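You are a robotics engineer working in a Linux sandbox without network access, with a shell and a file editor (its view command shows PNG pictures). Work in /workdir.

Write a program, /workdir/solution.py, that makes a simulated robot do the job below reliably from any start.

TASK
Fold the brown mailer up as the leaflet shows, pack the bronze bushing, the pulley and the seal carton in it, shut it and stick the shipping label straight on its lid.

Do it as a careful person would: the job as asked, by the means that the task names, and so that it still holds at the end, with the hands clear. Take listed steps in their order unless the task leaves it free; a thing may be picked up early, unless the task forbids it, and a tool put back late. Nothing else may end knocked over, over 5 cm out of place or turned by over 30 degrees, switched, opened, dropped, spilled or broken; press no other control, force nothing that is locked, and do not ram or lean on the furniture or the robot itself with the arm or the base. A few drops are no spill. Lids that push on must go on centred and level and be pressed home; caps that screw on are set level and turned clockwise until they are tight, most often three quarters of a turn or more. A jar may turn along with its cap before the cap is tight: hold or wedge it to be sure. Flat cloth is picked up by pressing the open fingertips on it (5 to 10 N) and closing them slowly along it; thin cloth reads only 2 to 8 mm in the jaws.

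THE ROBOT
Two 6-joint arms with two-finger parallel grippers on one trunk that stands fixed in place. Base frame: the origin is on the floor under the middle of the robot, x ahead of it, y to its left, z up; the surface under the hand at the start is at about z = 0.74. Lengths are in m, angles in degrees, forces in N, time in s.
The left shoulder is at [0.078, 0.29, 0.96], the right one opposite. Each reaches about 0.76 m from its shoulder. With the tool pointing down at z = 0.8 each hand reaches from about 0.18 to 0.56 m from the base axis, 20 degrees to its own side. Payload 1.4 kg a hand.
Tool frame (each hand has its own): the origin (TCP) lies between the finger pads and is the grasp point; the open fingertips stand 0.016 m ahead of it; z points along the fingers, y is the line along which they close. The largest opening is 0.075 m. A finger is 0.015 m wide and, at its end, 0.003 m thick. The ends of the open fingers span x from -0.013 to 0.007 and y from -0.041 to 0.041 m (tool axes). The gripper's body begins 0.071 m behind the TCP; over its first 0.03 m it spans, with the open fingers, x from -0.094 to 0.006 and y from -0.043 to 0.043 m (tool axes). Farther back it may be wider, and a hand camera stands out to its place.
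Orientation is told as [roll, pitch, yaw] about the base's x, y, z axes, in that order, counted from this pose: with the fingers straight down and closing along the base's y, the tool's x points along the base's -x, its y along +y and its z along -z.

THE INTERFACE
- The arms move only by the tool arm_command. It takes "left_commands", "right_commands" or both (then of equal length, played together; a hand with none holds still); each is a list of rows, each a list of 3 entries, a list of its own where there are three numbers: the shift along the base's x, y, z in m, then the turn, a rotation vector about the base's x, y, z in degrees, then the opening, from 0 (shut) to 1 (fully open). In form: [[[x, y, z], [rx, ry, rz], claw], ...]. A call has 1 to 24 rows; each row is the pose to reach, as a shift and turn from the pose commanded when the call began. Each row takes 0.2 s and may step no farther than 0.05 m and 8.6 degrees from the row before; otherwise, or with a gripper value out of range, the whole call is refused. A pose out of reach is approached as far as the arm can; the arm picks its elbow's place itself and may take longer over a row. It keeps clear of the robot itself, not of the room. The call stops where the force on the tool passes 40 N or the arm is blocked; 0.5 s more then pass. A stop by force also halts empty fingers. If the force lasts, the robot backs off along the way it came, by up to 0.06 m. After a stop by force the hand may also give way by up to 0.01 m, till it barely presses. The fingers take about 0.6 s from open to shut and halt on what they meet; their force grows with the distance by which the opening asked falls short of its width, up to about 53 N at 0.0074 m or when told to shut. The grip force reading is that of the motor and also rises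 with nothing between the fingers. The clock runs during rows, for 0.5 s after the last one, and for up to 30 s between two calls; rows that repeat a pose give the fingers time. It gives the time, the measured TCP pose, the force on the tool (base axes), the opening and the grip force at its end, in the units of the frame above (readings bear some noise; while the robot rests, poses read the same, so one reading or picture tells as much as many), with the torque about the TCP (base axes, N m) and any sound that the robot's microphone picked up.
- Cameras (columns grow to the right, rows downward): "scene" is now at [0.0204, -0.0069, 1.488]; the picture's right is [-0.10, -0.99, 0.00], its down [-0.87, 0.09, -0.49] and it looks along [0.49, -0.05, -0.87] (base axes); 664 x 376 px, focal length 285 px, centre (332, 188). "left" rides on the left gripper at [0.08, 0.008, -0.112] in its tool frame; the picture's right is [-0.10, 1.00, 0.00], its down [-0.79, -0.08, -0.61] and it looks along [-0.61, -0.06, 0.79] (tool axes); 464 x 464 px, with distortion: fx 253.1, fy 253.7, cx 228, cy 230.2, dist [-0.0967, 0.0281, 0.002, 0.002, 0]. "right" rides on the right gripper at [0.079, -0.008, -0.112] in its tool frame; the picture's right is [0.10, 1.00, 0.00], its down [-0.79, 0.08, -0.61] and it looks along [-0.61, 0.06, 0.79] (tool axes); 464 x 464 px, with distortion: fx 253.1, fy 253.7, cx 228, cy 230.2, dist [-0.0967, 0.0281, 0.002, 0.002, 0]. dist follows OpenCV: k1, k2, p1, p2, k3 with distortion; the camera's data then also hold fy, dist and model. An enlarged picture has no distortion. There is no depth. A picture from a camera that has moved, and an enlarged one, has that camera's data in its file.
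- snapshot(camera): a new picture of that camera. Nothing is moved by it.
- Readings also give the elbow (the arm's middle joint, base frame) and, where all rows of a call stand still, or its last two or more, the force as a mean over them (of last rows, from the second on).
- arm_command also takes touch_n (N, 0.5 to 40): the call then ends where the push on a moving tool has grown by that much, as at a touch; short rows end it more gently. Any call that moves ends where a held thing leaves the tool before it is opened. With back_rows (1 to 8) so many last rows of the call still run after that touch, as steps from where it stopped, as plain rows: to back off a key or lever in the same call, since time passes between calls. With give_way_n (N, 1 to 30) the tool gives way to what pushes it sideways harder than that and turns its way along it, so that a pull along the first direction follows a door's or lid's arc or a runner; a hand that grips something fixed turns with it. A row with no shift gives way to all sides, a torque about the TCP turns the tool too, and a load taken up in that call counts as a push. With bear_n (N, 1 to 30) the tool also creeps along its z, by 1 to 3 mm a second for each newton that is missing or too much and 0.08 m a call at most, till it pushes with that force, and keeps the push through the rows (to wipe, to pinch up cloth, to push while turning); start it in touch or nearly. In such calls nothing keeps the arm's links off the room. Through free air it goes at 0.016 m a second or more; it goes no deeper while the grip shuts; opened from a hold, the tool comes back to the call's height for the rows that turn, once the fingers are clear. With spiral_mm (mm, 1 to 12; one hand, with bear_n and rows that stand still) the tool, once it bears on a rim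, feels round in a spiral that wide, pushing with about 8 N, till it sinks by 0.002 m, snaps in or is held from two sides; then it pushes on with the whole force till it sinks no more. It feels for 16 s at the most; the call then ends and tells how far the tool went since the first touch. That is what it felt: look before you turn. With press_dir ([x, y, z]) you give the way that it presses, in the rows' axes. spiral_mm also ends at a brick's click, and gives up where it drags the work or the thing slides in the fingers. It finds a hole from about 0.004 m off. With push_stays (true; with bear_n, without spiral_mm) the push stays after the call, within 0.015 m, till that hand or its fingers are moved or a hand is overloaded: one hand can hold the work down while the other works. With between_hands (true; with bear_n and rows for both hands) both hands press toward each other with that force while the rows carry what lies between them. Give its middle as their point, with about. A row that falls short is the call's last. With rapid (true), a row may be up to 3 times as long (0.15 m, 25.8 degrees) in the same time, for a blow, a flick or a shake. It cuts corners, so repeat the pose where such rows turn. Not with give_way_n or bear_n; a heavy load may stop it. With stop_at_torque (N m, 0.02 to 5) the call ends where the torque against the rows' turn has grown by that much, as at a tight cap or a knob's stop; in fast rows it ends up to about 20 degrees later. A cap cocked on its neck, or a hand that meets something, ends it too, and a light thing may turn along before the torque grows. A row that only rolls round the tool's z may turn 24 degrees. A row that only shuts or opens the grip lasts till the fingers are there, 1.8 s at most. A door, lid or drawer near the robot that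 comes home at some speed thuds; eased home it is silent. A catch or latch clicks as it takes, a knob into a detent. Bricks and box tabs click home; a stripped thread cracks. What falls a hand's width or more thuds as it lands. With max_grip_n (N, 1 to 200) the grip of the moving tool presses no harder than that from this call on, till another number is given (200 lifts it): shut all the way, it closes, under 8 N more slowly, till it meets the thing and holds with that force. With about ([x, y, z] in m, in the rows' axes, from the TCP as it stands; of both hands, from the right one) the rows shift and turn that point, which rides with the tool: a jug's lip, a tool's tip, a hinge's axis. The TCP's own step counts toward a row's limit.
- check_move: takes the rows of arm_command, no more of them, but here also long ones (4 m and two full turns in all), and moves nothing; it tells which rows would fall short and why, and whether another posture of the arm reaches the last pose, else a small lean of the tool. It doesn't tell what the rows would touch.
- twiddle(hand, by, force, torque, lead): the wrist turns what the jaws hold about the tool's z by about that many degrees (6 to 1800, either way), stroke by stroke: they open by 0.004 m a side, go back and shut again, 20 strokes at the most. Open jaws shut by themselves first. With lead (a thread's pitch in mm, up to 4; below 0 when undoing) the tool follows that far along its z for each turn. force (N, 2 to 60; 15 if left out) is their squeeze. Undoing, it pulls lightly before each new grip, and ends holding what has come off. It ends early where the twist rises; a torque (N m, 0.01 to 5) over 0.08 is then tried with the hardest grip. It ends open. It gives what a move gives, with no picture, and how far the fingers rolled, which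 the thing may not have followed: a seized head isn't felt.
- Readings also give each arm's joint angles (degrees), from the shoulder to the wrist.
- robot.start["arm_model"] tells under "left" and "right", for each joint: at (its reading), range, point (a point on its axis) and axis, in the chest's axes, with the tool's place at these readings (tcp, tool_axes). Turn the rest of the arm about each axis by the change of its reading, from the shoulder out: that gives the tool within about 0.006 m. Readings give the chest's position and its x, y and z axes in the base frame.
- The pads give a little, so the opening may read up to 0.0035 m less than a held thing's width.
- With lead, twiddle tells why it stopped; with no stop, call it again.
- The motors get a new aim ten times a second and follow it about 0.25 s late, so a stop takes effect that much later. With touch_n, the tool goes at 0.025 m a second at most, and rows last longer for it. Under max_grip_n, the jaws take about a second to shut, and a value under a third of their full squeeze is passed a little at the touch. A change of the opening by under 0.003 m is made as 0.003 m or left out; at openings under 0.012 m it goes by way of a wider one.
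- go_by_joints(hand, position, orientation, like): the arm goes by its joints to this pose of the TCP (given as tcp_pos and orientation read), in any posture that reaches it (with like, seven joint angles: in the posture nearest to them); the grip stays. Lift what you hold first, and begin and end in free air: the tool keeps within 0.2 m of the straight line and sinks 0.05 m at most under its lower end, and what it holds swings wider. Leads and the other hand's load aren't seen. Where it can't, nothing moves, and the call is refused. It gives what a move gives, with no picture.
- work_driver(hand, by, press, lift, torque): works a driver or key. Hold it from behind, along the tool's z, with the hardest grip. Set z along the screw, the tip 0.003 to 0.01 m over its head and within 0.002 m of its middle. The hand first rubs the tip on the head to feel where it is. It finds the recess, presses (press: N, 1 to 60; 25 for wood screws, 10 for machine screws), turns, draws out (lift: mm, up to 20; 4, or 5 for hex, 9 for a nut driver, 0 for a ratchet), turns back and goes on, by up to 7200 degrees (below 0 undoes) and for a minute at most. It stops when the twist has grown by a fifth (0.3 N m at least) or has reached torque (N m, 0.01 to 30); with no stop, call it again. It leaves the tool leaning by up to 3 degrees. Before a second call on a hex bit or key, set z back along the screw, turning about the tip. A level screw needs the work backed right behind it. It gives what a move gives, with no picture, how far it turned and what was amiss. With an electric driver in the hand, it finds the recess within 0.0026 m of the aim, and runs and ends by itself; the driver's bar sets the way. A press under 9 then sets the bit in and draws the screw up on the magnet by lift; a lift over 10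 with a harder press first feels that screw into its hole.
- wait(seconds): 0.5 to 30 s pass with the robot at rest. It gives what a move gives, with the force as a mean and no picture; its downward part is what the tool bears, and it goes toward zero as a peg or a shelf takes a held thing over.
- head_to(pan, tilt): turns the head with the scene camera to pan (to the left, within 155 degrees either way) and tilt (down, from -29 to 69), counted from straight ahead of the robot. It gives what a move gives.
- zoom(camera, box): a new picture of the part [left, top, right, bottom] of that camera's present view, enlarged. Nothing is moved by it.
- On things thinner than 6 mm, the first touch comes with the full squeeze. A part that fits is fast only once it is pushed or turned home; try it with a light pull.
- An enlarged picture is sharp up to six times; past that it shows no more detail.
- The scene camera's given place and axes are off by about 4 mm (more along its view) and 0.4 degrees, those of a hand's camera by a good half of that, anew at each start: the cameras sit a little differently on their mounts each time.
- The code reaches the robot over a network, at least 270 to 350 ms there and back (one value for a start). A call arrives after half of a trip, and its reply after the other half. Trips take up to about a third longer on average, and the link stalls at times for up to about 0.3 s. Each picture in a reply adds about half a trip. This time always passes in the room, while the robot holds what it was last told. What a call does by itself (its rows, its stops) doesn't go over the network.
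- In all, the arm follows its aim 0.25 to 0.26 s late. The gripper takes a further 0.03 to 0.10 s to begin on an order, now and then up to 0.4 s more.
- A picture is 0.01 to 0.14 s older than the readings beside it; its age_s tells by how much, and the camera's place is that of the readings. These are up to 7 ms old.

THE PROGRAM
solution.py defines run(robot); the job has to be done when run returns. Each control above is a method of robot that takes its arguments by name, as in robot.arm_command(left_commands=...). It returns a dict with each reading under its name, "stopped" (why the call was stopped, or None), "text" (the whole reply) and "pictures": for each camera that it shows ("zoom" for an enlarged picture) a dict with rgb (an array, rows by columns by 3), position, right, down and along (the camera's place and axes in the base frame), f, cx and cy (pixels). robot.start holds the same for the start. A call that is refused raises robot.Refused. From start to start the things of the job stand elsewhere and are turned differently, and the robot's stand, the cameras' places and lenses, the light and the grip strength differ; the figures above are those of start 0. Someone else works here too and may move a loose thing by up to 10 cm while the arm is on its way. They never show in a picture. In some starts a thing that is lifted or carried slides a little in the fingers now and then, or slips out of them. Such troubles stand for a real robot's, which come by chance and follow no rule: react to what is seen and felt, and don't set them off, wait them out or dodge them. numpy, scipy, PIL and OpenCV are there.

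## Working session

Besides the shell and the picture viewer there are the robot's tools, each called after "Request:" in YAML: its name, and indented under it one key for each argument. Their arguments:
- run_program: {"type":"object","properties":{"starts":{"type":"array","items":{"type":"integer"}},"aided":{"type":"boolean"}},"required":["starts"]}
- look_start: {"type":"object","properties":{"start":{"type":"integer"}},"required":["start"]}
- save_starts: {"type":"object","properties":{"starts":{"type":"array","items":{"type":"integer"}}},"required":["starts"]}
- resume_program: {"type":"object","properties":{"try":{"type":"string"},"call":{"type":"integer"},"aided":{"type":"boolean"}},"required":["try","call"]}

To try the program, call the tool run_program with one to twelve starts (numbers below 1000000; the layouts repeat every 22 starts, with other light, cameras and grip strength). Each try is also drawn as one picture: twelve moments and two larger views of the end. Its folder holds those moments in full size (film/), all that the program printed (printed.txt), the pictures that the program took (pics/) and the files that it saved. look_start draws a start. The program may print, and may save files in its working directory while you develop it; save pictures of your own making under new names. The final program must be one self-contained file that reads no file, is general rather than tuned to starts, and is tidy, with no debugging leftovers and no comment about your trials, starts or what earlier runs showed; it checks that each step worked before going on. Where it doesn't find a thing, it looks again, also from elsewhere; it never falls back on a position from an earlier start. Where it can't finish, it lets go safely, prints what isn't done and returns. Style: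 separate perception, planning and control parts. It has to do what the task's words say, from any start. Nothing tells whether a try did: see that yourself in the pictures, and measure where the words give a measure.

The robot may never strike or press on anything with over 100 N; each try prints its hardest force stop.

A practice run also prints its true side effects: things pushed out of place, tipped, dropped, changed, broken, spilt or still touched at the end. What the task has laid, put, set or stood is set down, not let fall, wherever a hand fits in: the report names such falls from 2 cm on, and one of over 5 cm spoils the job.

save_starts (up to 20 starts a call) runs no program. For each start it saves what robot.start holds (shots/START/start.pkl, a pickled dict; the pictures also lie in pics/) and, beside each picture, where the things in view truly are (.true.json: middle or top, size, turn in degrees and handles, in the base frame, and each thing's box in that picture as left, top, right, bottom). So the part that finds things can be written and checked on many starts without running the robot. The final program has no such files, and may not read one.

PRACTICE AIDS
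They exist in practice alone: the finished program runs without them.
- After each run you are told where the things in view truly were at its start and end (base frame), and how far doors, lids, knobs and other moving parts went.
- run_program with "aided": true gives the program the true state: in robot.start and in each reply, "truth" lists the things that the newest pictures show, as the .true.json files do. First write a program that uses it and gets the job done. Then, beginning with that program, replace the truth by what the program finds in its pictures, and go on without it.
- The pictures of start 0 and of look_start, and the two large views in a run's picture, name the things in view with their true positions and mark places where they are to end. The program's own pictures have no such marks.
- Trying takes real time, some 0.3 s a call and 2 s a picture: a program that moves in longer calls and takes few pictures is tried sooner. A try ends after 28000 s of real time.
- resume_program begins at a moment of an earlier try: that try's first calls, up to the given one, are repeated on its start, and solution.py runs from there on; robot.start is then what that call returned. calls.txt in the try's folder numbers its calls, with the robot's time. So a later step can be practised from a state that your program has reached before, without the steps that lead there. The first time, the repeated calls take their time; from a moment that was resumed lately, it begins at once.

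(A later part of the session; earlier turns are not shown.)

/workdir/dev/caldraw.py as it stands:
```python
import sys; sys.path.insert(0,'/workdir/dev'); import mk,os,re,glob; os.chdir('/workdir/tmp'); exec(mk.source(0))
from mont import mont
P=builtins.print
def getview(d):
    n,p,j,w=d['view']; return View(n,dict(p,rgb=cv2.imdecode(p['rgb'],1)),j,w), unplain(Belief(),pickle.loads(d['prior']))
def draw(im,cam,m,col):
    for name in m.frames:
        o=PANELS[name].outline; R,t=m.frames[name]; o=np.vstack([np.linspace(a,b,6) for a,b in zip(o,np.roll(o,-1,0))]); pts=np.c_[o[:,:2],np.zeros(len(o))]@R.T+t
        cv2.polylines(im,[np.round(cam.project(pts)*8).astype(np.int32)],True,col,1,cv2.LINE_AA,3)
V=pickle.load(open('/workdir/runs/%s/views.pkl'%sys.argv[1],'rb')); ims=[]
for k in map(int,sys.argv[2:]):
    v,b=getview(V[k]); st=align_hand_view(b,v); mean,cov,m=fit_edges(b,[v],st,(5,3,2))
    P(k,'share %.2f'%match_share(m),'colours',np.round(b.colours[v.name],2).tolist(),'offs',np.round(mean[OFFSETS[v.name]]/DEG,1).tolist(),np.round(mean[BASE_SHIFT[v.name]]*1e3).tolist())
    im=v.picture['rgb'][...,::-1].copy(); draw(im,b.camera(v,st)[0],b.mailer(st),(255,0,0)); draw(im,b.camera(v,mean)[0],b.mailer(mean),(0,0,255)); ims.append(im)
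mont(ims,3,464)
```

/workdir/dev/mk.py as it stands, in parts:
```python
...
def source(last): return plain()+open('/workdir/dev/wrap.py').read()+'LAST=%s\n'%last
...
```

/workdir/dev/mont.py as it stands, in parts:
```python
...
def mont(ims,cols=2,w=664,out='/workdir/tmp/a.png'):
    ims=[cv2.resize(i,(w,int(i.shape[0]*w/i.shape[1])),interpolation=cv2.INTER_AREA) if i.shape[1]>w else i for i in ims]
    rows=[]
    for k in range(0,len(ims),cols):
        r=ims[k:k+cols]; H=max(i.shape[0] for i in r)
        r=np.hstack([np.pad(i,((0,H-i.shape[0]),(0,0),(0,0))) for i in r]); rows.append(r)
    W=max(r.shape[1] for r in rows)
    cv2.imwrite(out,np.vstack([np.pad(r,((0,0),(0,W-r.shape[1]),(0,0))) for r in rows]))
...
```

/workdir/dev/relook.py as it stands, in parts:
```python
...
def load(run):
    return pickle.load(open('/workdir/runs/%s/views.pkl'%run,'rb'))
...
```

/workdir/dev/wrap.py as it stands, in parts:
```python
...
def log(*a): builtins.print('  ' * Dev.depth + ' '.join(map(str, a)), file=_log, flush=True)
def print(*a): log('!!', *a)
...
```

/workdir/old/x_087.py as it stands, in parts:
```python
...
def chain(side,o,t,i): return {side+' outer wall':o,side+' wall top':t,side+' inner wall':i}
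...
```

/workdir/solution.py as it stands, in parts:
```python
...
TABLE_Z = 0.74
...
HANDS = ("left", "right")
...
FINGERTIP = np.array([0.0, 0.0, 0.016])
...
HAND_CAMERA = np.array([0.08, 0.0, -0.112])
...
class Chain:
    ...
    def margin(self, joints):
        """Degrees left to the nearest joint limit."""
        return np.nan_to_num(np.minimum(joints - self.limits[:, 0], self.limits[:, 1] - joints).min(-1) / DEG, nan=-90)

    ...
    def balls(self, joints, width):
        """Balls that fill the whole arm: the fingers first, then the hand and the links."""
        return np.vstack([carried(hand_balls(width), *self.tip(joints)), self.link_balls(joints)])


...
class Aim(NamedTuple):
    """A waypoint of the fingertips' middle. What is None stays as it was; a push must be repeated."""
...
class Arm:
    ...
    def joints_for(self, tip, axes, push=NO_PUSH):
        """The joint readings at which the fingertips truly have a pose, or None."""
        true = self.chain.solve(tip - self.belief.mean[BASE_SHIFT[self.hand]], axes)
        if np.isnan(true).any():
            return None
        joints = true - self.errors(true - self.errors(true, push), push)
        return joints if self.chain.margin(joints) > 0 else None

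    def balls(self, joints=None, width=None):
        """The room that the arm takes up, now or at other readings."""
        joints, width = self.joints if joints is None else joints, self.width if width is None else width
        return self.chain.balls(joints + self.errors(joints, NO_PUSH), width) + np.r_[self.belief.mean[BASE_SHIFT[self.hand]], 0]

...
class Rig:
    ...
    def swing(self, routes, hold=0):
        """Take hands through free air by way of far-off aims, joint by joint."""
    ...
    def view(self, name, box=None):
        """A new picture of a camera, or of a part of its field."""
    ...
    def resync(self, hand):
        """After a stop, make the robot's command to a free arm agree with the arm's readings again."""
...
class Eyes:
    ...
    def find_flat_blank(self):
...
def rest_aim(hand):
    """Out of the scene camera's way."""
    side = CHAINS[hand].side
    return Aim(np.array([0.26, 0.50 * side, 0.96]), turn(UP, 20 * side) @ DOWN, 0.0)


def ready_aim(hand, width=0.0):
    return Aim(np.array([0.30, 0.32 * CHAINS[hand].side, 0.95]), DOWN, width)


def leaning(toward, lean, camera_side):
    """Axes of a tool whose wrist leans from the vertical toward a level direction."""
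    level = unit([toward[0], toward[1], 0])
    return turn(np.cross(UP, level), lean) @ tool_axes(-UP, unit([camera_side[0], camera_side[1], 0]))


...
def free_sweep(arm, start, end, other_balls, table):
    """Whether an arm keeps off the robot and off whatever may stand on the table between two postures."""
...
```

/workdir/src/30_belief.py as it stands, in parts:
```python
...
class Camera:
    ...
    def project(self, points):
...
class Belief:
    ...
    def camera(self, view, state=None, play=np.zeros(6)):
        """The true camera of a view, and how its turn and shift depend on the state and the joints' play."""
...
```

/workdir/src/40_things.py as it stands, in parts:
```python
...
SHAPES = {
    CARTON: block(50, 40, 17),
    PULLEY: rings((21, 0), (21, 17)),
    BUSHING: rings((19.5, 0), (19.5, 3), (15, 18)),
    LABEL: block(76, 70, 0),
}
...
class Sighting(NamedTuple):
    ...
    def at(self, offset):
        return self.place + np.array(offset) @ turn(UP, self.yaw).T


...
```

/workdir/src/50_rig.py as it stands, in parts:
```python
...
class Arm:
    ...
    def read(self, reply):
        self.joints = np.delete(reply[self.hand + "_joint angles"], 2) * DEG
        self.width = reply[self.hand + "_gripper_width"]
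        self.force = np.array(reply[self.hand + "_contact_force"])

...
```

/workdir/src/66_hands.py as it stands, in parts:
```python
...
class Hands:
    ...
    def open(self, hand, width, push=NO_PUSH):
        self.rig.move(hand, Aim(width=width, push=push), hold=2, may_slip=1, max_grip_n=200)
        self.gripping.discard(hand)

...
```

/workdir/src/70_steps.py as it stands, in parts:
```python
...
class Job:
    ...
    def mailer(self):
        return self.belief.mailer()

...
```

```bash
cd /workdir && cat src/50_rig.py
```

```text
# ======================================================================================
# Control: moving the fingertips to true poses with soft arms
# ======================================================================================

NO_PUSH = np.zeros(3)
ROWS_PER_CALL = 24


class Stopped(Failure):
    """The robot ended a move early."""


def row_of(stop):
    """The number of the row in which a call was stopped."""
    found = re.search(r"row (\d+)", stop)
    return int(found[1]) if found else 1


class Aim(NamedTuple):
    """A waypoint of the fingertips' middle. What is None stays as it was; a push must be repeated."""
    tip: np.ndarray = None
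    axes: np.ndarray = None
    width: float = None
    push: np.ndarray = NO_PUSH


def raised(aim, height):
    return aim._replace(tip=aim.tip + height * UP)


def drawn_back(aim, distance):
    return aim._replace(tip=aim.tip - distance * aim.axes[:, 2])


class Row(NamedTuple):
    """One step of an arm: the joint readings wanted and the command that brings them about."""
    wanted: np.ndarray
    command: np.ndarray
    width: float
    push: np.ndarray
    sliding: np.ndarray  # which way each joint last slid, -1 to 1


class Arm:
    def __init__(self, hand, belief, reply):
        self.hand, self.chain, self.belief = hand, CHAINS[hand], belief
        self.read(reply)
        self.row = Row(self.joints, self.joints, min(self.width, JAW_SPAN), NO_PUSH, np.zeros(6))
        self.adrift = False  # whether a stop has left the robot's command to this arm uncertain

    def read(self, reply):
        self.joints = np.delete(reply[self.hand + "_joint angles"], 2) * DEG
        self.width = reply[self.hand + "_gripper_width"]
        self.force = np.array(reply[self.hand + "_contact_force"])

    def stay_here(self):
        self.row = Row(self.joints, self.joints, self.row.width, NO_PUSH, np.zeros(6))
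        self.adrift = True

    def errors(self, joints, push):
        """True joint angles less those read, while the fingertips push with a force."""
        bending = self.belief.mean[FLEX[self.hand]] * self.chain.push_torques(joints, push)
        return self.belief.joint_errors(self.hand, joints) - bending

    def pose_at(self, joints, push=NO_PUSH):
        tip, axes = self.chain.tip(joints + self.errors(joints, push))
        return tip + self.belief.mean[BASE_SHIFT[self.hand]], axes

    def pose(self):
        """Where the fingertips are."""
        return self.pose_at(self.joints, self.row.push)

    def aim(self):
        """Where the fingertips were last sent."""
        return Aim(*self.pose_at(self.row.wanted, self.row.push), self.row.width, self.row.push)

    def postures(self, tips, axes):
        """About the joint readings for many poses at once."""
        return self.chain.solve(tips - self.belief.mean[BASE_SHIFT[self.hand]], axes) - self.belief.mean[OFFSETS[self.hand]]

    def poses(self, joints):
        """About the fingertips' poses for many joint readings at once."""
        tips, axes = self.chain.tips(joints + self.belief.mean[OFFSETS[self.hand]])
        return tips + self.belief.mean[BASE_SHIFT[self.hand]], axes

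    def joints_for(self, tip, axes, push=NO_PUSH):
        """The joint readings at which the fingertips truly have a pose, or None."""
        true = self.chain.solve(tip - self.belief.mean[BASE_SHIFT[self.hand]], axes)
        if np.isnan(true).any():
            return None
        joints = true - self.errors(true - self.errors(true, push), push)
        return joints if self.chain.margin(joints) > 0 else None

    def balls(self, joints=None, width=None):
        """The room that the arm takes up, now or at other readings."""
        joints, width = self.joints if joints is None else joints, self.width if width is None else width
        return self.chain.balls(joints + self.errors(joints, NO_PUSH), width) + np.r_[self.belief.mean[BASE_SHIFT[self.hand]], 0]

    def row_after(self, last, wanted, width, push):
        sliding = np.clip(last.sliding + (wanted - last.wanted) / (0.25 * DEG), -1, 1)
        command = wanted + sliding * self.chain.friction(wanted) + self.chain.push_torques(wanted, push) / SERVO_STIFFNESS
        return Row(wanted, command, width, push, sliding)

    def line(self, last, start, end, count):
        """Rows along a straight line between two aims."""
        rows, swing = [], log_rot(end.axes @ start.axes.T)
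        for share in np.arange(1, count + 1) / count:
            tip, push = start.tip + share * (end.tip - start.tip), start.push + share * (end.push - start.push)
            wanted = self.joints_for(tip, exp_rot(share * swing) @ start.axes, push)
            if wanted is None:
                raise Failure(f"the {self.hand} hand cannot reach {np.round(tip, 3)}")
            last = self.row_after(last, wanted, start.width + share * (end.width - start.width), push)
            rows.append(last)
        return rows

    def sweep(self, last, wanted, width):
        """Rows along a straight line of the joints."""
        first, count = last, int(np.abs(wanted - last.wanted).max() / (6 * DEG)) + 1
        rows = []
        for share in np.arange(1, count + 1) / count:
            last = self.row_after(last, first.wanted + share * (wanted - first.wanted), width, NO_PUSH)
            rows.append(last)
        return rows

    def miss(self):
        """From the fingertips to their aim, along the tool's axes."""
        tip, axes = self.pose()
        return (self.aim().tip - tip) @ axes

    def correction(self):
        """A row that takes out, with the wrist, what the sticking of the joints has left across the tool."""
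        row, change = self.row, np.zeros(6)
        slopes = self.chain.tip_slopes(self.joints)[3:5] @ self.pose()[1][:, :2]
        change[3:5] = np.linalg.solve(slopes @ slopes.T + 1e-4 * np.eye(2), slopes @ self.miss()[:2])
        moved = np.abs(change) > 0.15 * DEG
        onward = moved & (change * row.sliding > 0)
        command = np.where(onward, row.command + change, row.command)
        command = np.where(moved & ~onward, self.joints + change + np.sign(change) * self.chain.friction(self.joints), command)
        return row._replace(command=command, sliding=np.where(moved, np.sign(change), row.sliding))

    def step_between(self, first, second):
        """The shift and turn (degrees) of the commanded TCP from one row to another."""
        (start, start_axes), (end, end_axes) = (self.chain.forward(row.command)[:2] for row in (first, second))
        return end - start, log_rot(end_axes @ start_axes.T) / DEG


class Rig:
    """The robot's controls, in true poses."""

    def __init__(self, robot, belief):
        self.robot = robot
        self.arms = {hand: Arm(hand, belief, robot.start) for hand in HANDS}
        self.clicks = 0

    def call(self, control, **arguments):
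        try:
            reply = getattr(self.robot, control)(**arguments)
        except self.robot.Refused as refusal:
            raise Stopped(str(refusal))
        for arm in self.arms.values():
            arm.read(reply)
        self.clicks += "click" in str(reply.get("heard"))
        return reply

    def play(self, rows, hold=0, may_slip=0, **options):
        """Run rows for one or both hands, then rest for some more."""
        count = max(map(len, rows.values())) + hold
        rows = {hand: self.led(hand_rows + hand_rows[-1:] * (count - len(hand_rows))) for hand, hand_rows in rows.items()}
        steps = self.shortened([self.arms[hand] for hand in rows], zip(*rows.values()))
        while steps:
            part, steps = steps[:ROWS_PER_CALL], steps[ROWS_PER_CALL:]
            done = [[self.arms[hand].row for hand in rows]] + part
            reply = self.send(dict(zip(rows, zip(*part))), options)
            trouble = reply["stopped"] or next((f"{key}: {reply[key]}" for key in reply if "reach" in key), None)
            if trouble:
                number = min(row_of(trouble), len(part))
                left = dict(zip(rows, map(list, zip(*done[number:] + steps))))
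                left = {hand: left.get(hand, [arm.row]) for hand, arm in self.arms.items()}
                for hand, row in zip(rows, done[number - 1]):
                    self.arms[hand].row = row
                for hand in self.arms if reply["stopped"] else rows:
                    self.arms[hand].stay_here()
                if may_slip and "held thing left" in trouble:
                    return self.play(left, 1, may_slip - 1, **options)
                raise Stopped(trouble)
        return reply

    def send(self, rows, options):
        commands = {
            hand + "_commands": [
                [*(v.tolist() for v in self.arms[hand].step_between(self.arms[hand].row, row)), float(np.clip(row.width / JAW_SPAN, 0, 1))]
                for row in hand_rows
            ]
            for hand, hand_rows in rows.items()
        }
        reply = self.call("arm_command", **commands, **options)
        for hand, hand_rows in rows.items():
            self.arms[hand].row = hand_rows[-1]
        return reply

    @staticmethod
    def led(rows):
        """The same rows with the slow wrist joints commanded a little early."""
        return [a._replace(command=a.command + WRIST_DELAY * (b.wanted - a.wanted)) for a, b in zip(rows, rows[1:] + rows[-1:])]

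    @staticmethod
    def shortened(arms, steps):
        """The same steps, with those divided that are longer than the robot allows."""
        result, last = [], [arm.row for arm in arms]
        for step in steps:
            sizes = [arm.step_between(a, b) for arm, a, b in zip(arms, last, step)]
            count = 1 + int(max(max(np.linalg.norm(shift) / 0.046, np.linalg.norm(swing) / 8.0) for shift, swing in sizes))
            for share in np.arange(1, count + 1) / count:
                result.append([b._replace(command=a.command + share * (b.command - a.command)) for a, b in zip(last, step)])
            last = step
        return result

    def move_together(self, paths, step=20 * MM, spin=5.0, hold=0, **options):
        """Lead the hands through equally many aims, in straight lines of at most step and spin a row."""
        starts = {hand: self.arms[hand].aim() for hand in paths}
        rows = {hand: [self.arms[hand].row] for hand in paths}
        for aims in zip(*paths.values()):
            ends, count = {}, 1
            for (hand, start), aim in zip(starts.items(), aims):
                end = ends[hand] = Aim(*(old if new is None else new for old, new in zip(start, aim)))
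                count = max(count, np.linalg.norm(end.tip - start.tip) / step, np.linalg.norm(end.push - start.push) / 4,
                            np.linalg.norm(log_rot(end.axes @ start.axes.T)) / DEG / spin)
            for hand in paths:
                rows[hand] += self.arms[hand].line(rows[hand][-1], starts[hand], ends[hand], int(np.ceil(count - 0.01)))
            starts = ends
        return self.play({hand: rows[hand][1:] for hand in paths}, hold, **options)

    def move(self, hand, *aims, **options):
        return self.move_together({hand: aims}, **options)

    def approach(self, hand, aim):
        """Go to an aim next to something, slowly at the last, and settle there."""
        way = aim.tip - self.arms[hand].aim().tip
        if np.linalg.norm(way) > 0.02:
            self.move(hand, aim._replace(tip=aim.tip - 0.015 * unit(way)))
        self.move(hand, aim, step=5 * MM, hold=2)
        self.settle(hand)

    def swing(self, routes, hold=0):
        """Take hands through free air by way of far-off aims, joint by joint."""
        rows = {}
        for hand, aims in routes.items():
            arm = self.arms[hand]
            rows[hand] = [arm.row]
            for aim in aims:
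                wanted, last = arm.joints_for(aim.tip, aim.axes), rows[hand][-1]
                if wanted is None:
                    raise Failure(f"the {hand} hand cannot reach {np.round(aim.tip, 3)}")
                rows[hand] += [last] + arm.sweep(last, wanted, last.width if aim.width is None else aim.width)
        self.play({hand: hand_rows[2:] for hand, hand_rows in rows.items()}, hold)

    def settle(self, *hands, within=1.2 * MM, tries=3):
        """Work hands that hang free closer to their aims."""
        for _ in range(tries):
            arms = [self.arms[hand] for hand in hands]
            rows = {arm.hand: [arm.correction()] for arm in arms if np.linalg.norm(arm.miss()[:2]) > within}
            if not rows:
                return
            self.play(rows, hold=1)

    def view(self, name, box=None):
        """A new picture of a camera, or of a part of its field."""
        if box is None:
            picture = self.robot.snapshot(camera=name)["pictures"][name]
        else:
            picture = self.robot.zoom(camera=name, box=[int(round(side)) for side in box])["pictures"]["zoom"]
        return View(name, picture, {hand: arm.joints for hand, arm in self.arms.items()},
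                    {hand: arm.width for hand, arm in self.arms.items()})

    def turn_head(self, pan, tilt):
        self.call("head_to", pan=pan, tilt=tilt)

    def wait(self, seconds):
        self.call("wait", seconds=seconds)

    def resync(self, hand):
        """After a stop, make the robot's command to a free arm agree with the arm's readings again."""
        reply, arm = self.call("wait", seconds=0.5), self.arms[hand]
        arm.stay_here()
        self.call("go_by_joints", hand=hand, position=list(reply[hand + "_tcp_pos"]),
                  orientation=list(reply[hand + "_orientation"]), like=list(reply[hand + "_joint angles"]))
        arm.adrift = False
```

```bash
cd /workdir && grep "pulley\|bushing" runs/110_start4/log.txt | cut -c1-130; grep -h "hand " runs/110_start*/log.txt | grep true | awk '{print}' | python3 -c "
import sys,re
" ; for r in 109_start1 109_start3 110_start4 110_start21 110_start22 110_start29 110_start31 110_start36 110_start39 110_start42; do python3 - $r <<'EOF'
import sys,re
last={};o=[]
for l in open('/workdir/runs/%s/log.txt'%sys.argv[1]):
    m=re.search(r'(spot|hand) (.+?) p(\d+) \((-?\d+),(-?\d+),',l)
    if not m: continue
    p=(int(m[4]),int(m[5]))
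    if m[1]=='spot': last[m[2]]=p
    elif m[2] in last: o.append('%s@%d,%d:%+d,%+d'%(m[2].split()[-1][:3],*p,p[0]-last[m[2]][0],p[1]-last[m[2]][1]))
print(sys.argv[1],' '.join(o))
EOF
done
```

```text
#45 spot pulley p19 (599,336,-60) q0.94 true (605,334,748,37) tilt 0
#47 spot bronze bushing p21 (410,392,-47) q0.92 true (416,391,749,8) tilt 0
#48 > setting the pulley aside
  #49 spot pulley p23 (599,336,-60) q0.94 true (605,334,748,37) tilt 0
  #52 hand pulley p24 (613,346,18) q0.85 true (605,334,748,37) tilt 0
!! Trouble with setting the pulley aside: the pulley may have been moved
#60 > setting the pulley aside
  #61 spot pulley p26 (599,336,-60) q0.94 true (605,334,748,37) tilt 0
  #64 hand pulley p27 (613,345,-95) q0.85 true (605,334,748,37) tilt 0
  #83 spot pulley p28 (383,596,-72) q0.94 true (390,592,748,91) tilt 0
#84 > setting the bronze bushing aside
  #85 spot bronze bushing p30 (410,392,34) q0.92 true (416,391,749,8) tilt 0
  #88 hand bronze bushing p31 (411,396,24) q0.62 true (416,391,749,8) tilt 0
  #106 spot bronze bushing p32 (444,533,24) q0.96 true (450,531,749,25) tilt 0
109_start1 bus@395,449:+1,+2 pul@407,344:-1,+1 car@614,281:+2,+0 car@484,522:-1,+1 pul@425,595:+1,+1 bus@365,535:+0,+3 lab@570,-270:-8,+2
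109_start3 car@410,381:+0,+3 pul@496,257:+1,+5 car@303,554:-3,+7 pul@394,537:+0,+5 bus@542,401:+3,+6 lab@403,-377:+1,+1
110_start4 pul@613,346:+14,+10 pul@613,345:+14,+9 bus@411,396:+1,+4
110_start21 car@300,341:-11,+2 pul@528,159:-4,-1 bus@502,265:-2,+4
110_start22 pul@299,223:+0,-1 car@383,219:+0,+0 bus@599,107:+0,+5 bus@608,92:-1,+5 bus@650,51:-3,+6 bus@662,37:-5,+5 car@374,491:-2,-1 pul@491,506:-3,-2 bus@527,415:+0,+2 lab@394,-426:-2,+0
110_start29 pul@472,394:+0,+3 bus@505,300:+2,+5 car@580,156:-3,+4 car@489,507:-1,+2 pul@317,520:-1,+2 bus@407,537:+0,+5 lab@358,-346:-1,+0
110_start31 pul@371,334:-5,+2 bus@371,237:-3,+3 car@587,128:+6,+0 car@502,508:+5,+5 pul@312,536:-4,+1 bus@403,534:-2,+3 lab@570,-354:-3,-1
110_start36 bus@612,265:-2,+5 bus@616,264:-4,+5 bus@619,263:-4,+3 pul@391,342:+1,+3 car@477,266:+1,+4 car@510,459:-2,+3 pul@451,534:+1,+1 bus@367,535:+0,+3 lab@517,-353:+0,+0
110_start39 pul@620,294:-3,+2 bus@332,325:+3,+1 car@554,301:+0,+0 car@408,534:+1,+1 pul@325,519:+0,+0 pul@379,457:+0,+1 bus@347,596:+1,+1 bus@345,595:+1,+2 lab@570,-270:-1,+1
110_start42 pul@546,336:+0,+4 bus@545,220:+3,+4 car@427,251:+0,-1 car@499,459:+0,+3 pul@368,535:+0,+2 bus@459,536:+1,+4 lab@474,-386:-1,+1
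```

```bash
cd /workdir && python3 dev/mont.py 2 664 "38,40" 110_start4; ls runs/110_start4/film
```

```text
/workdir/runs/110_start4 50
00_0s.png
01_29s.png
02_56s.png
03_89s.png
04_116s.png
05_151s.png
06_179s.png
07_235s.png
08_280s.png
09_348s.png
10_409s.png
11_492s.png
```

```bash
cd /workdir && python3 dev/caldraw.py 110_start4 2 3 4 5 6 7 >/dev/null; cp tmp/a.png tmp/b.png; python3 - <<'EOF'
import cv2,pickle,numpy as np
V=pickle.load(open('/workdir/runs/110_start4/views.pkl','rb'))
for k in (24,31): print(k,np.round(V[k]['view'][2]['left']*57.3), V[k]['view'][1]['age_s'] if 'age_s' in V[k]['view'][1] else '')
print({k:v for k,v in V[2]['view'][1].items() if k!='rgb'})
EOF
```

```text
24 [   2.   68.   31.   78.   91. -102.] 0.025
31 [ -7.  22. 111.  43.  90. -95.] 0.03
{'position': array([0.3213, 0.1713, 1.016 ]), 'right': array([ 0.3479, -0.8731,  0.3416]), 'down': array([-0.9085, -0.4039, -0.1069]), 'along': array([ 0.2314, -0.2731, -0.9337]), 'f': 253.1, 'cx': 228.0, 'cy': 230.2, 'fy': 253.7, 'dist': array([-0.0967,  0.0281,  0.002 ,  0.002 ,  0.    ]), 'model': 'radial', 'age_s': 0.029}
```

View /workdir/tmp/b.png

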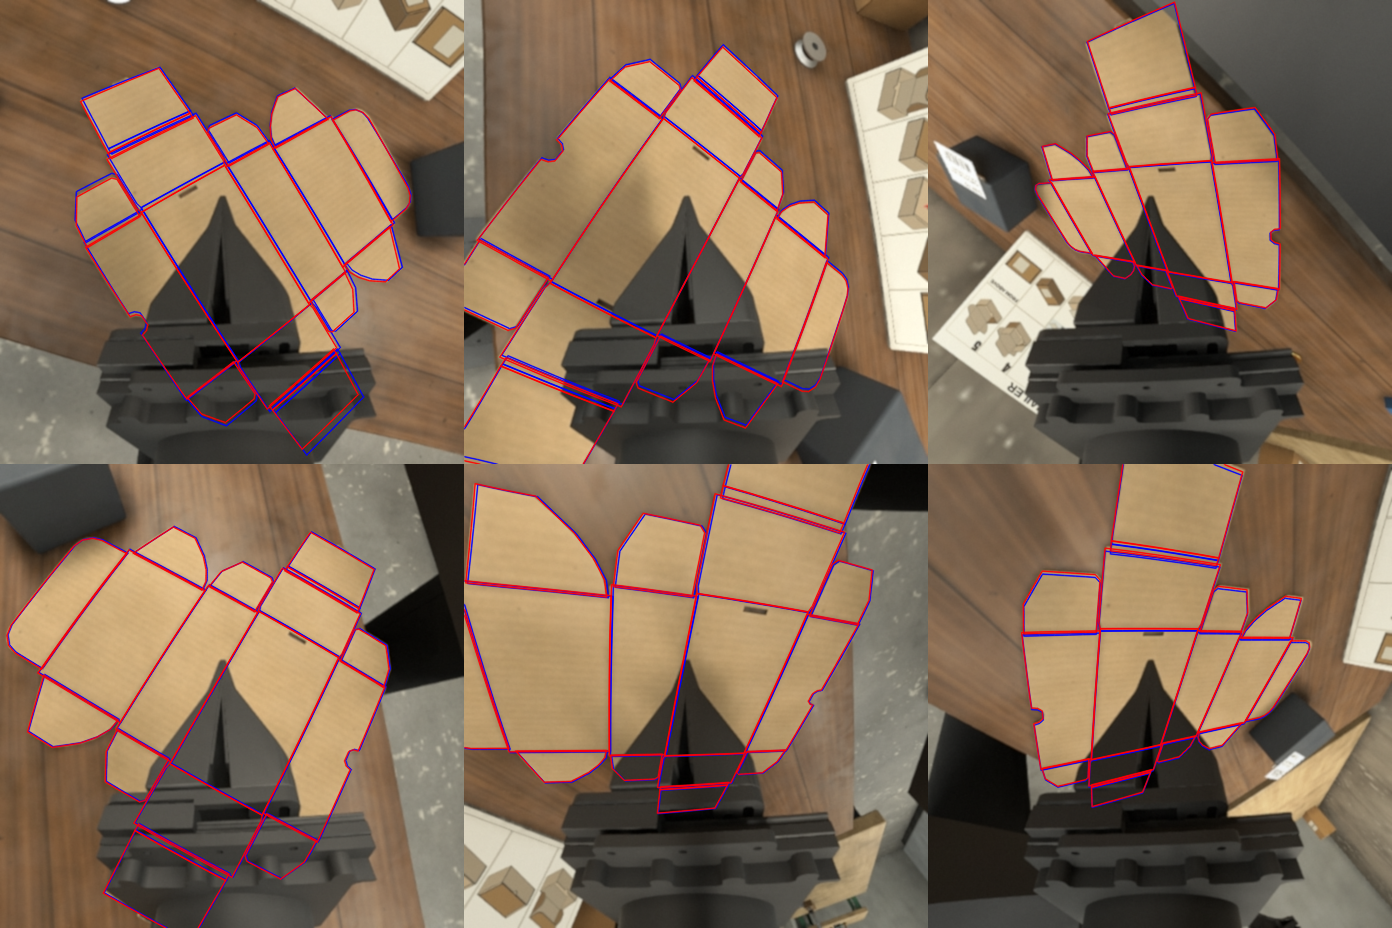

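```bash
cd /workdir && cat > tmp/d2.py <<'EOF'
import sys; run=sys.argv[1]; ks=list(map(int,sys.argv[2:])); sys.argv=['x',run]; exec(open('/workdir/dev/caldraw.py').read().split("for k in map")[0])
for k in ks:
    v,b=getview(V[k]); im=v.picture['rgb'][...,::-1].copy(); cam=b.camera(v)[0]; draw(im,cam,b.mailer(),(0,0,255))
    for n,s in b.things.items():
        for p in cam.project(s.at(SHAPES[n])): cv2.circle(im,tuple(np.round(p).astype(int)),1,(0,255,0),-1)
    ims.append(im)
mont(ims,3,464)
EOF
python3 tmp/d2.py 110_start4 24 27 31; grep -n "^#4[89]\|^#5[0-9]" runs/110_start4/trace.txt | head; sed -n 48,56p runs/110_start4/calls.txt | cut -c1-200
```

```text
19:#51 l [-332 53 83] lag[-4 0 -1] F[2 -4 -0] w74  
20:#54 l [-264 -316 221] lag[-0 -0 -1] F[-3 2 1] w0  
21:#57 r [539 282 221] lag[-3 -0 -1] F[-0 -2 -1] w0  
48 118.9 s zoom
49 120.1 s zoom
50 126.4 s arm_command
51 128.4 s arm_command
52 128.8 s snapshot
53 134.7 s arm_command
54 136.6 s arm_command
55 137.9 s wait
56 139.0 s go_by_joints
```

View /workdir/tmp/a.png

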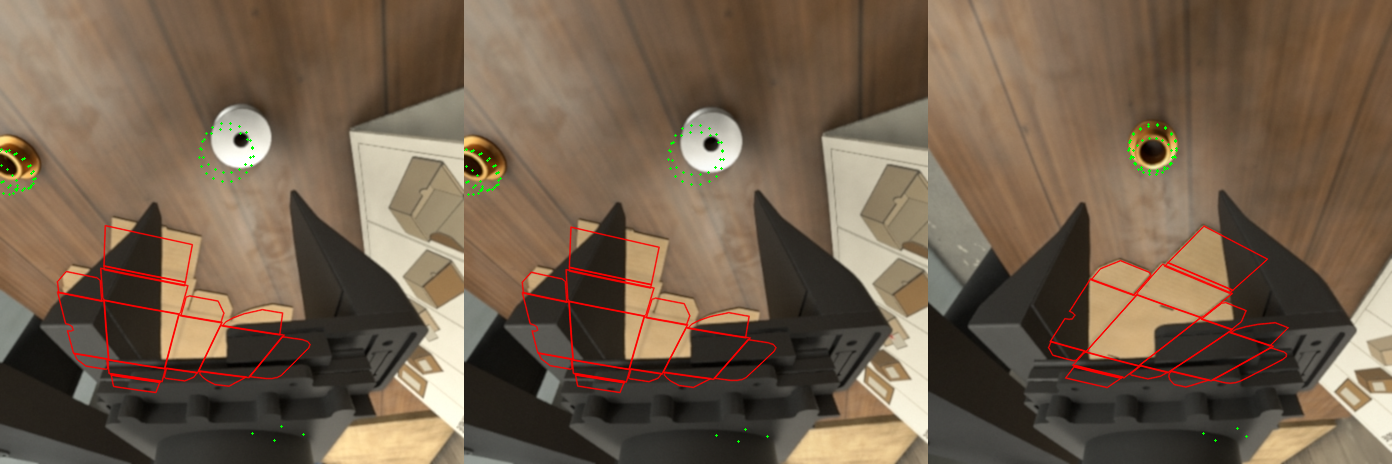

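```bash
cd /workdir && cat dev/mk.py && cat > tmp/ecal.py <<'EOF'
def experiment(job):
    rig=job.rig
    rig.swing({hand: [rest_aim(hand)] for hand in HANDS})
    job.eyes.find_flat_blank()
    hand='left'; arm=rig.arms[hand]; oth=rig.arms['right']; ob=oth.chain.balls(oth.joints,oth.width)
    rig.swing({hand: [ready_aim(hand)]})
    random=np.random.default_rng(1); options=[]; table=job.belief.table
    for _ in range(5000):
        axes = leaning(random.normal(size=2), random.uniform(0, 55), random.normal(size=2))
        gaze = axes @ [-0.61, 0, 0.79]
        tip = job.mailer.at(random.uniform(-70,70), 25+random.uniform(-70,70), 0) - random.uniform(0.22, 0.40) * gaze + axes @ (FINGERTIP - HAND_CAMERA)
        joints = arm.joints_for(tip, axes) if gaze[2] < -0.55 and tip[2] > TABLE_Z + 0.06 else None
        if joints is not None and arm.chain.margin(joints) > 5 and free_sweep(arm, arm.joints, joints, ob, table): options.append((joints, Aim(tip, axes)))
    log(len(options)); visited=[arm.joints]; n=0
    while options and n<60:
        novelty = [min(np.linalg.norm((joints - seen) * [1.5, 1.5, 1, 1, 1.5, 0.25]) for seen in visited) for joints, _ in options]
        joints, aim = options.pop(int(np.argmax(novelty)))
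        if free_sweep(arm, visited[-1], joints, ob, table):
            visited.append(joints); n+=1
            try: rig.swing({hand: [aim]}, hold=3)
            except Stopped:
                rig.swing({hand: [ready_aim(hand)]}, hold=2); rig.resync(hand); continue
            rig.view(hand)
    rig.swing({hand: [ready_aim(hand)]})
    return True
EOF
cat src/*.py dev/wrap.py > /dev/null; python3 - <<'EOF'
import sys; sys.path.insert(0,'/workdir/dev'); import mk
open('/workdir/solution.py','w').write(mk.source(0)+'\n'+open('/workdir/tmp/ecal.py').read())
EOF
```

```text
"python3 dev/mk.py LAST_STEP [RUN MARK] : builds a logging solution.py;  python3 dev/mk.py final : the plain program"
import sys,glob,pickle
def plain(): return ''.join(open(f).read() for f in sorted(glob.glob('/workdir/src/*.py')))
def source(last): return plain()+open('/workdir/dev/wrap.py').read()+'LAST=%s\n'%last
def blob(run,mark):
    d=(glob.glob('/workdir/runs/%s'%run)+glob.glob('/workdir/runs/%s_*'%run))[0]; return d,pickle.load(open(d+'/marks.pkl','rb'))[mark]
if __name__=='__main__':
    s=plain() if sys.argv[1]=='final' else source(sys.argv[1])
    if len(sys.argv)>2:
        d,b=blob(*sys.argv[2:4]); s+='\nRESUME='+repr(b)+'\n'; print(d.split('/')[-1],'call',sys.argv[3])
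    if len(sys.argv)>4: s+=open(sys.argv[4]).read()
    compile(s,'solution.py','exec'); open('/workdir/solution.py','w').write(s)
```

Request:
run_program:
  starts: [4,21,22,31]
  aided: true

```text
start 4: the program ran to its end; ended at 103 s after 38 calls; force stops 0; side effects: none; picture: runs/113_start4/film.png
truly, at the start (base frame, m): brown mailer middle [0.361, 0.098, 0.741], turned -127.0 degrees; bronze bushing middle [0.416, 0.391, 0.749], turned 8.0 degrees; brown mailer inside top [0.364, 0.095, 0.743], turned -127.0 degrees; pulley middle [0.605, 0.334, 0.748], turned 37.0 degrees; seal carton middle [0.317, 0.54, 0.748], turned 86.0 degrees; shipping label middle [0.507, -0.196, 0.815], turned -69.0 degrees; brown mailer left front ear middle [0.363, 0.236, 0.741], turned to -0.0 degrees (shut 90.0, open 0.0); label feeder middle [0.551, -0.179, 0.777], turned -69.0 degrees; brown mailer left wall top middle [0.456, 0.226, 0.741], turned to -0.0 degrees (shut 90.0, open 0.0); brown mailer left inner wall middle [0.477, 0.253, 0.741], turned to -0.0 degrees (shut 90.0, open 0.0); brown mailer left outer wall middle [0.435, 0.198, 0.741], turned to -0.0 degrees (shut 90.0, open 0.0); brown mailer front wall middle [0.294, 0.147, 0.741], turned to 0.0 degrees (shut 90.0, open 0.0); brown mailer right lid wing middle [0.429, -0.085, 0.741], turned to 0.0 degrees (shut 90.0, open 0.0); brown mailer right inner wall middle [0.245, -0.058, 0.741], turned to -0.0 degrees (shut 90.0, open 0.0); brown mailer right back ear middle [0.359, -0.041, 0.741], turned to 0.0 degrees (shut 90.0, open 0.0); brown mailer right wall top middle [0.265, -0.031, 0.741], turned to -0.0 degrees (shut 90.0, open 0.0)
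truly, at the end (base frame, m): brown mailer middle [0.361, 0.098, 0.741], turned -127.0 degrees; bronze bushing middle [0.416, 0.391, 0.749], turned 8.0 degrees; brown mailer inside top [0.364, 0.095, 0.743], turned -127.0 degrees; pulley middle [0.605, 0.334, 0.748], turned 37.0 degrees; seal carton middle [0.317, 0.54, 0.748], turned 86.0 degrees; shipping label middle [0.507, -0.196, 0.815], turned -69.0 degrees; brown mailer front wall middle [0.294, 0.147, 0.741], turned to 0.0 degrees (shut 90.0, open 0.0); brown mailer left front ear middle [0.363, 0.236, 0.741], turned to -0.0 degrees (shut 90.0, open 0.0); brown mailer right front ear middle [0.228, 0.056, 0.741], turned to -0.0 degrees (shut 90.0, open 0.0); brown mailer left outer wall middle [0.435, 0.198, 0.741], turned to -0.0 degrees (shut 90.0, open 0.0); brown mailer right outer wall middle [0.286, -0.003, 0.741], turned to -0.0 degrees (shut 90.0, open 0.0); brown mailer left wall top middle [0.456, 0.226, 0.741], turned to -0.0 degrees (shut 90.0, open 0.0); brown mailer right wall top middle [0.265, -0.031, 0.741], turned to -0.0 degrees (shut 90.0, open 0.0); brown mailer left inner wall middle [0.477, 0.253, 0.741], turned to -0.0 degrees (shut 90.0, open 0.0); brown mailer back wall middle [0.427, 0.048, 0.741], turned to -0.0 degrees (shut 90.0, open 0.0); brown mailer left back ear middle [0.493, 0.139, 0.741], turned to 0.0 degrees (shut 90.0, open 0.0)
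truly, parts that move: brown mailer left front ear turns from 90 (shut) to 0 (open) degrees: -0 at the start, -0 to -0 on the way, -0 at the end; brown mailer left wall top turns from 90 (shut) to 0 (open) degrees: -0 at the start, -0 to -0 on the way, -0 at the end; brown mailer left inner wall turns from 90 (shut) to 0 (open) degrees: -0 at the start, -0 to -0 on the way, -0 at the end; brown mailer left outer wall turns from 90 (shut) to 0 (open) degrees: -0 at the start, -0 to -0 on the way, -0 at the end; brown mailer front wall turns from 90 (shut) to 0 (open) degrees: 0 at the start, 0 to 0 on the way, 0 at the end; brown mailer right lid wing turns from 90 (shut) to 0 (open) degrees: 0 at the start, 0 to 0 on the way, 0 at the end; brown mailer right inner wall turns from 90 (shut) to 0 (open) degrees: -0 at the start, -0 to -0 on the way, -0 at the end; brown mailer right back ear turns from 90 (shut) to 0 (open) degrees: 0 at the start, 0 to 0 on the way, 0 at the end

start 21: the program ran to its end; ended at 353 s after 143 calls; force stops 0; side effects: none; picture: runs/113_start21/film.png
truly, at the start (base frame, m): brown mailer middle [0.494, -0.153, 0.741], turned 26.0 degrees; bronze bushing middle [0.506, 0.258, 0.749], turned 156.0 degrees; brown mailer inside top [0.493, -0.149, 0.743], turned 26.0 degrees; pulley middle [0.532, 0.158, 0.748], turned 57.0 degrees; seal carton middle [0.312, 0.337, 0.748], turned 2.0 degrees; shipping label middle [0.389, -0.375, 0.815], turned -84.0 degrees; brown mailer left back ear middle [0.357, -0.129, 0.741], turned to 0.0 degrees (shut 90.0, open 0.0); brown mailer left outer wall middle [0.382, -0.207, 0.741], turned to -0.0 degrees (shut 90.0, open 0.0); brown mailer left wall top middle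 [0.35, -0.223, 0.741], turned to -0.0 degrees (shut 90.0, open 0.0); brown mailer left inner wall middle [0.32, -0.237, 0.741], turned to -0.0 degrees (shut 90.0, open 0.0); brown mailer left lid wing middle [0.328, -0.051, 0.741], turned to 0.0 degrees (shut 90.0, open 0.0); brown mailer left front ear middle [0.429, -0.275, 0.741], turned to -0.0 degrees (shut 90.0, open 0.0); brown mailer back wall middle [0.458, -0.078, 0.741], turned to -0.0 degrees (shut 90.0, open 0.0); brown mailer tuck flap middle [0.388, 0.065, 0.741], turned to -0.0 degrees (shut 90.0, open 0.0); brown mailer lid middle [0.422, -0.005, 0.741], turned to -0.0 degrees (shut 90.0, open 0.0); label feeder middle [0.436, -0.37, 0.777], turned -84.0 degrees
truly, at the end (base frame, m): brown mailer middle [0.494, -0.153, 0.741], turned 26.0 degrees; bronze bushing middle [0.506, 0.258, 0.749], turned 156.0 degrees; brown mailer inside top [0.493, -0.149, 0.743], turned 26.0 degrees; pulley middle [0.532, 0.158, 0.748], turned 57.0 degrees; seal carton middle [0.312, 0.337, 0.748], turned 2.0 degrees; shipping label middle [0.389, -0.375, 0.815], turned -84.0 degrees; label feeder middle [0.436, -0.37, 0.777], turned -84.0 degrees; brown mailer tuck flap middle [0.388, 0.065, 0.741], turned to -0.0 degrees (shut 90.0, open 0.0); brown mailer left inner wall middle [0.32, -0.237, 0.741], turned to -0.0 degrees (shut 90.0, open 0.0); brown mailer left front ear middle [0.429, -0.275, 0.741], turned to -0.0 degrees (shut 90.0, open 0.0); brown mailer left wall top middle [0.35, -0.223, 0.741], turned to -0.0 degrees (shut 90.0, open 0.0); brown mailer left outer wall middle [0.382, -0.207, 0.741], turned to -0.0 degrees (shut 90.0, open 0.0); brown mailer lid middle [0.422, -0.005, 0.741], turned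 to -0.0 degrees (shut 90.0, open 0.0); brown mailer right lid wing middle [0.517, 0.041, 0.741], turned to 0.0 degrees (shut 90.0, open 0.0); brown mailer left lid wing middle [0.328, -0.051, 0.741], turned to 0.0 degrees (shut 90.0, open 0.0)
truly, parts that move: brown mailer left back ear turns from 90 (shut) to 0 (open) degrees: 0 at the start, 0 to 0 on the way, 0 at the end; brown mailer left outer wall turns from 90 (shut) to 0 (open) degrees: -0 at the start, -0 to -0 on the way, -0 at the end; brown mailer left wall top turns from 90 (shut) to 0 (open) degrees: -0 at the start, -0 to -0 on the way, -0 at the end; brown mailer left inner wall turns from 90 (shut) to 0 (open) degrees: -0 at the start, -0 to -0 on the way, -0 at the end; brown mailer left lid wing turns from 90 (shut) to 0 (open) degrees: 0 at the start, 0 to 0 on the way, 0 at the end; brown mailer left front ear turns from 90 (shut) to 0 (open) degrees: -0 at the start, -0 to -0 on the way, -0 at the end; brown mailer back wall turns from 90 (shut) to 0 (open) degrees: -0 at the start, -0 to -0 on the way, -0 at the end; brown mailer tuck flap turns from 90 (shut) to 0 (open) degrees: -0 at the start, -0 to -0 on the way, -0 at the end

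start 22: the program ran to its end; ended at 350 s after 141 calls; force stops 0; side effects: none; picture: runs/113_start22/film.png
truly, at the start (base frame, m): brown mailer middle [0.463, -0.066, 0.741], turned -105.0 degrees; bronze bushing middle [0.603, 0.104, 0.749], turned 174.0 degrees; brown mailer inside top [0.467, -0.067, 0.743], turned -105.0 degrees; pulley middle [0.301, 0.223, 0.748], turned 62.0 degrees; seal carton middle [0.385, 0.219, 0.748], turned -57.0 degrees; shipping label middle [0.402, -0.423, 0.815], turned -96.0 degrees; brown mailer right front ear middle [0.355, -0.153, 0.741], turned to -0.0 degrees (shut 90.0, open 0.0); brown mailer right outer wall middle [0.43, -0.187, 0.741], turned to -0.0 degrees (shut 90.0, open 0.0); brown mailer right wall top middle [0.421, -0.22, 0.741], turned to -0.0 degrees (shut 90.0, open 0.0); brown mailer right inner wall middle [0.412, -0.253, 0.741], turned to -0.0 degrees (shut 90.0, open 0.0); brown mailer front wall middle [0.383, -0.044, 0.741], turned to 0.0 degrees (shut 90.0, open 0.0); brown mailer left front ear middle [0.414, 0.064, 0.741], turned to -0.0 degrees (shut 90.0, open 0.0); brown mailer right back ear middle [0.512, -0.196, 0.741], turned to 0.0 degrees (shut 90.0, open 0.0); brown mailer left inner wall middle [0.514, 0.121, 0.741], turned to -0.0 degrees (shut 90.0, open 0.0); brown mailer left wall top middle [0.505, 0.088, 0.741], turned to -0.0 degrees (shut 90.0, open 0.0); brown mailer left outer wall middle [0.496, 0.055, 0.741], turned to -0.0 degrees (shut 90.0, open 0.0)
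truly, at the end (base frame, m): brown mailer middle [0.463, -0.066, 0.741], turned -105.0 degrees; bronze bushing middle [0.603, 0.104, 0.749], turned 174.0 degrees; brown mailer inside top [0.467, -0.067, 0.743], turned -105.0 degrees; pulley middle [0.301, 0.223, 0.748], turned 62.0 degrees; seal carton middle [0.385, 0.219, 0.748], turned -57.0 degrees; shipping label middle [0.402, -0.423, 0.815], turned -96.0 degrees; label feeder middle [0.449, -0.428, 0.777], turned -96.0 degrees; brown mailer left front ear middle [0.414, 0.064, 0.741], turned to -0.0 degrees (shut 90.0, open 0.0); brown mailer left inner wall middle [0.514, 0.121, 0.741], turned to -0.0 degrees (shut 90.0, open 0.0); brown mailer right inner wall middle [0.412, -0.253, 0.741], turned to -0.0 degrees (shut 90.0, open 0.0); brown mailer left wall top middle [0.505, 0.088, 0.741], turned to -0.0 degrees (shut 90.0, open 0.0); brown mailer right wall top middle [0.421, -0.22, 0.741], turned to -0.0 degrees (shut 90.0, open 0.0); brown mailer left outer wall middle [0.496, 0.055, 0.741], turned to -0.0 degrees (shut 90.0, open 0.0); brown mailer right outer wall middle [0.43, -0.187, 0.741], turned to -0.0 degrees (shut 90.0, open 0.0); brown mailer right front ear middle [0.355, -0.153, 0.741], turned to -0.0 degrees (shut 90.0, open 0.0); brown mailer front wall middle [0.383, -0.044, 0.741], turned to 0.0 degrees (shut 90.0, open 0.0)
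truly, parts that move: brown mailer right front ear turns from 90 (shut) to 0 (open) degrees: -0 at the start, -0 to -0 on the way, -0 at the end; brown mailer right outer wall turns from 90 (shut) to 0 (open) degrees: -0 at the start, -0 to -0 on the way, -0 at the end; brown mailer right wall top turns from 90 (shut) to 0 (open) degrees: -0 at the start, -0 to -0 on the way, -0 at the end; brown mailer right inner wall turns from 90 (shut) to 0 (open) degrees: -0 at the start, -0 to -0 on the way, -0 at the end; brown mailer front wall turns from 90 (shut) to 0 (open) degrees: 0 at the start, 0 to 0 on the way, 0 at the end; brown mailer left front ear turns from 90 (shut) to 0 (open) degrees: -0 at the start, -0 to -0 on the way, -0 at the end; brown mailer right back ear turns from 90 (shut) to 0 (open) degrees: 0 at the start, 0 to 0 on the way, 0 at the end; brown mailer left inner wall turns from 90 (shut) to 0 (open) degrees: -0 at the start, -0 to -0 on the way, -0 at the end

start 31: the program ran to its end; ended at 396 s after 149 calls; force stops 0; side effects: none; picture: runs/113_start31/film.png
truly, at the start (base frame, m): brown mailer middle [0.39, -0.023, 0.741], turned -106.0 degrees; bronze bushing middle [0.387, 0.231, 0.749], turned 57.0 degrees; brown mailer inside top [0.394, -0.024, 0.743], turned -106.0 degrees; pulley middle [0.388, 0.328, 0.748], turned -35.0 degrees; seal carton middle [0.594, 0.126, 0.748], turned -97.0 degrees; shipping label middle [0.584, -0.354, 0.815], turned -116.0 degrees; brown mailer left front ear middle [0.344, 0.108, 0.741], turned to -0.0 degrees (shut 90.0, open 0.0); brown mailer left wall top middle [0.435, 0.13, 0.741], turned to -0.0 degrees (shut 90.0, open 0.0); brown mailer left inner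 wall middle [0.445, 0.163, 0.741], turned to -0.0 degrees (shut 90.0, open 0.0); brown mailer left outer wall middle [0.425, 0.097, 0.741], turned to -0.0 degrees (shut 90.0, open 0.0); brown mailer front wall middle [0.311, 0.0, 0.741], turned to 0.0 degrees (shut 90.0, open 0.0); brown mailer right inner wall middle [0.336, -0.209, 0.741], turned to -0.0 degrees (shut 90.0, open 0.0); brown mailer left back ear middle [0.5, 0.062, 0.741], turned to 0.0 degrees (shut 90.0, open 0.0); brown mailer right wall top middle [0.345, -0.177, 0.741], turned to -0.0 degrees (shut 90.0, open 0.0); brown mailer right outer wall middle [0.355, -0.143, 0.741], turned to -0.0 degrees (shut 90.0, open 0.0); brown mailer right front ear middle [0.28, -0.108, 0.741], turned to -0.0 degrees (shut 90.0, open 0.0)
truly, at the end (base frame, m): brown mailer middle [0.39, -0.023, 0.741], turned -106.0 degrees; bronze bushing middle [0.387, 0.231, 0.749], turned 57.0 degrees; brown mailer inside top [0.394, -0.024, 0.743], turned -106.0 degrees; pulley middle [0.388, 0.328, 0.748], turned -35.0 degrees; seal carton middle [0.594, 0.126, 0.748], turned -97.0 degrees; shipping label middle [0.584, -0.354, 0.815], turned -116.0 degrees; brown mailer left inner wall middle [0.445, 0.163, 0.741], turned to -0.0 degrees (shut 90.0, open 0.0); brown mailer left front ear middle [0.344, 0.108, 0.741], turned to -0.0 degrees (shut 90.0, open 0.0); brown mailer left wall top middle [0.435, 0.13, 0.741], turned to -0.0 degrees (shut 90.0, open 0.0); brown mailer left outer wall middle [0.425, 0.097, 0.741], turned to -0.0 degrees (shut 90.0, open 0.0); brown mailer right inner wall middle [0.336, -0.209, 0.741], turned to -0.0 degrees (shut 90.0, open 0.0); brown mailer front wall middle [0.311, 0.0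, 0.741], turned to 0.0 degrees (shut 90.0, open 0.0); brown mailer right wall top middle [0.345, -0.177, 0.741], turned to -0.0 degrees (shut 90.0, open 0.0); brown mailer left back ear middle [0.5, 0.062, 0.741], turned to 0.0 degrees (shut 90.0, open 0.0); brown mailer right outer wall middle [0.355, -0.143, 0.741], turned to -0.0 degrees (shut 90.0, open 0.0); label feeder middle [0.628, -0.375, 0.777], turned -116.0 degrees
truly, parts that move: brown mailer left front ear turns from 90 (shut) to 0 (open) degrees: -0 at the start, -0 to -0 on the way, -0 at the end; brown mailer left wall top turns from 90 (shut) to 0 (open) degrees: -0 at the start, -0 to -0 on the way, -0 at the end; brown mailer left inner wall turns from 90 (shut) to 0 (open) degrees: -0 at the start, -0 to -0 on the way, -0 at the end; brown mailer left outer wall turns from 90 (shut) to 0 (open) degrees: -0 at the start, -0 to -0 on the way, -0 at the end; brown mailer front wall turns from 90 (shut) to 0 (open) degrees: 0 at the start, 0 to 0 on the way, 0 at the end; brown mailer right inner wall turns from 90 (shut) to 0 (open) degrees: -0 at the start, -0 to -0 on the way, -0 at the end; brown mailer left back ear turns from 90 (shut) to 0 (open) degrees: 0 at the start, 0 to 0 on the way, 0 at the end; brown mailer right wall top turns from 90 (shut) to 0 (open) degrees: -0 at the start, -0 to -0 on the way, -0 at the end
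```

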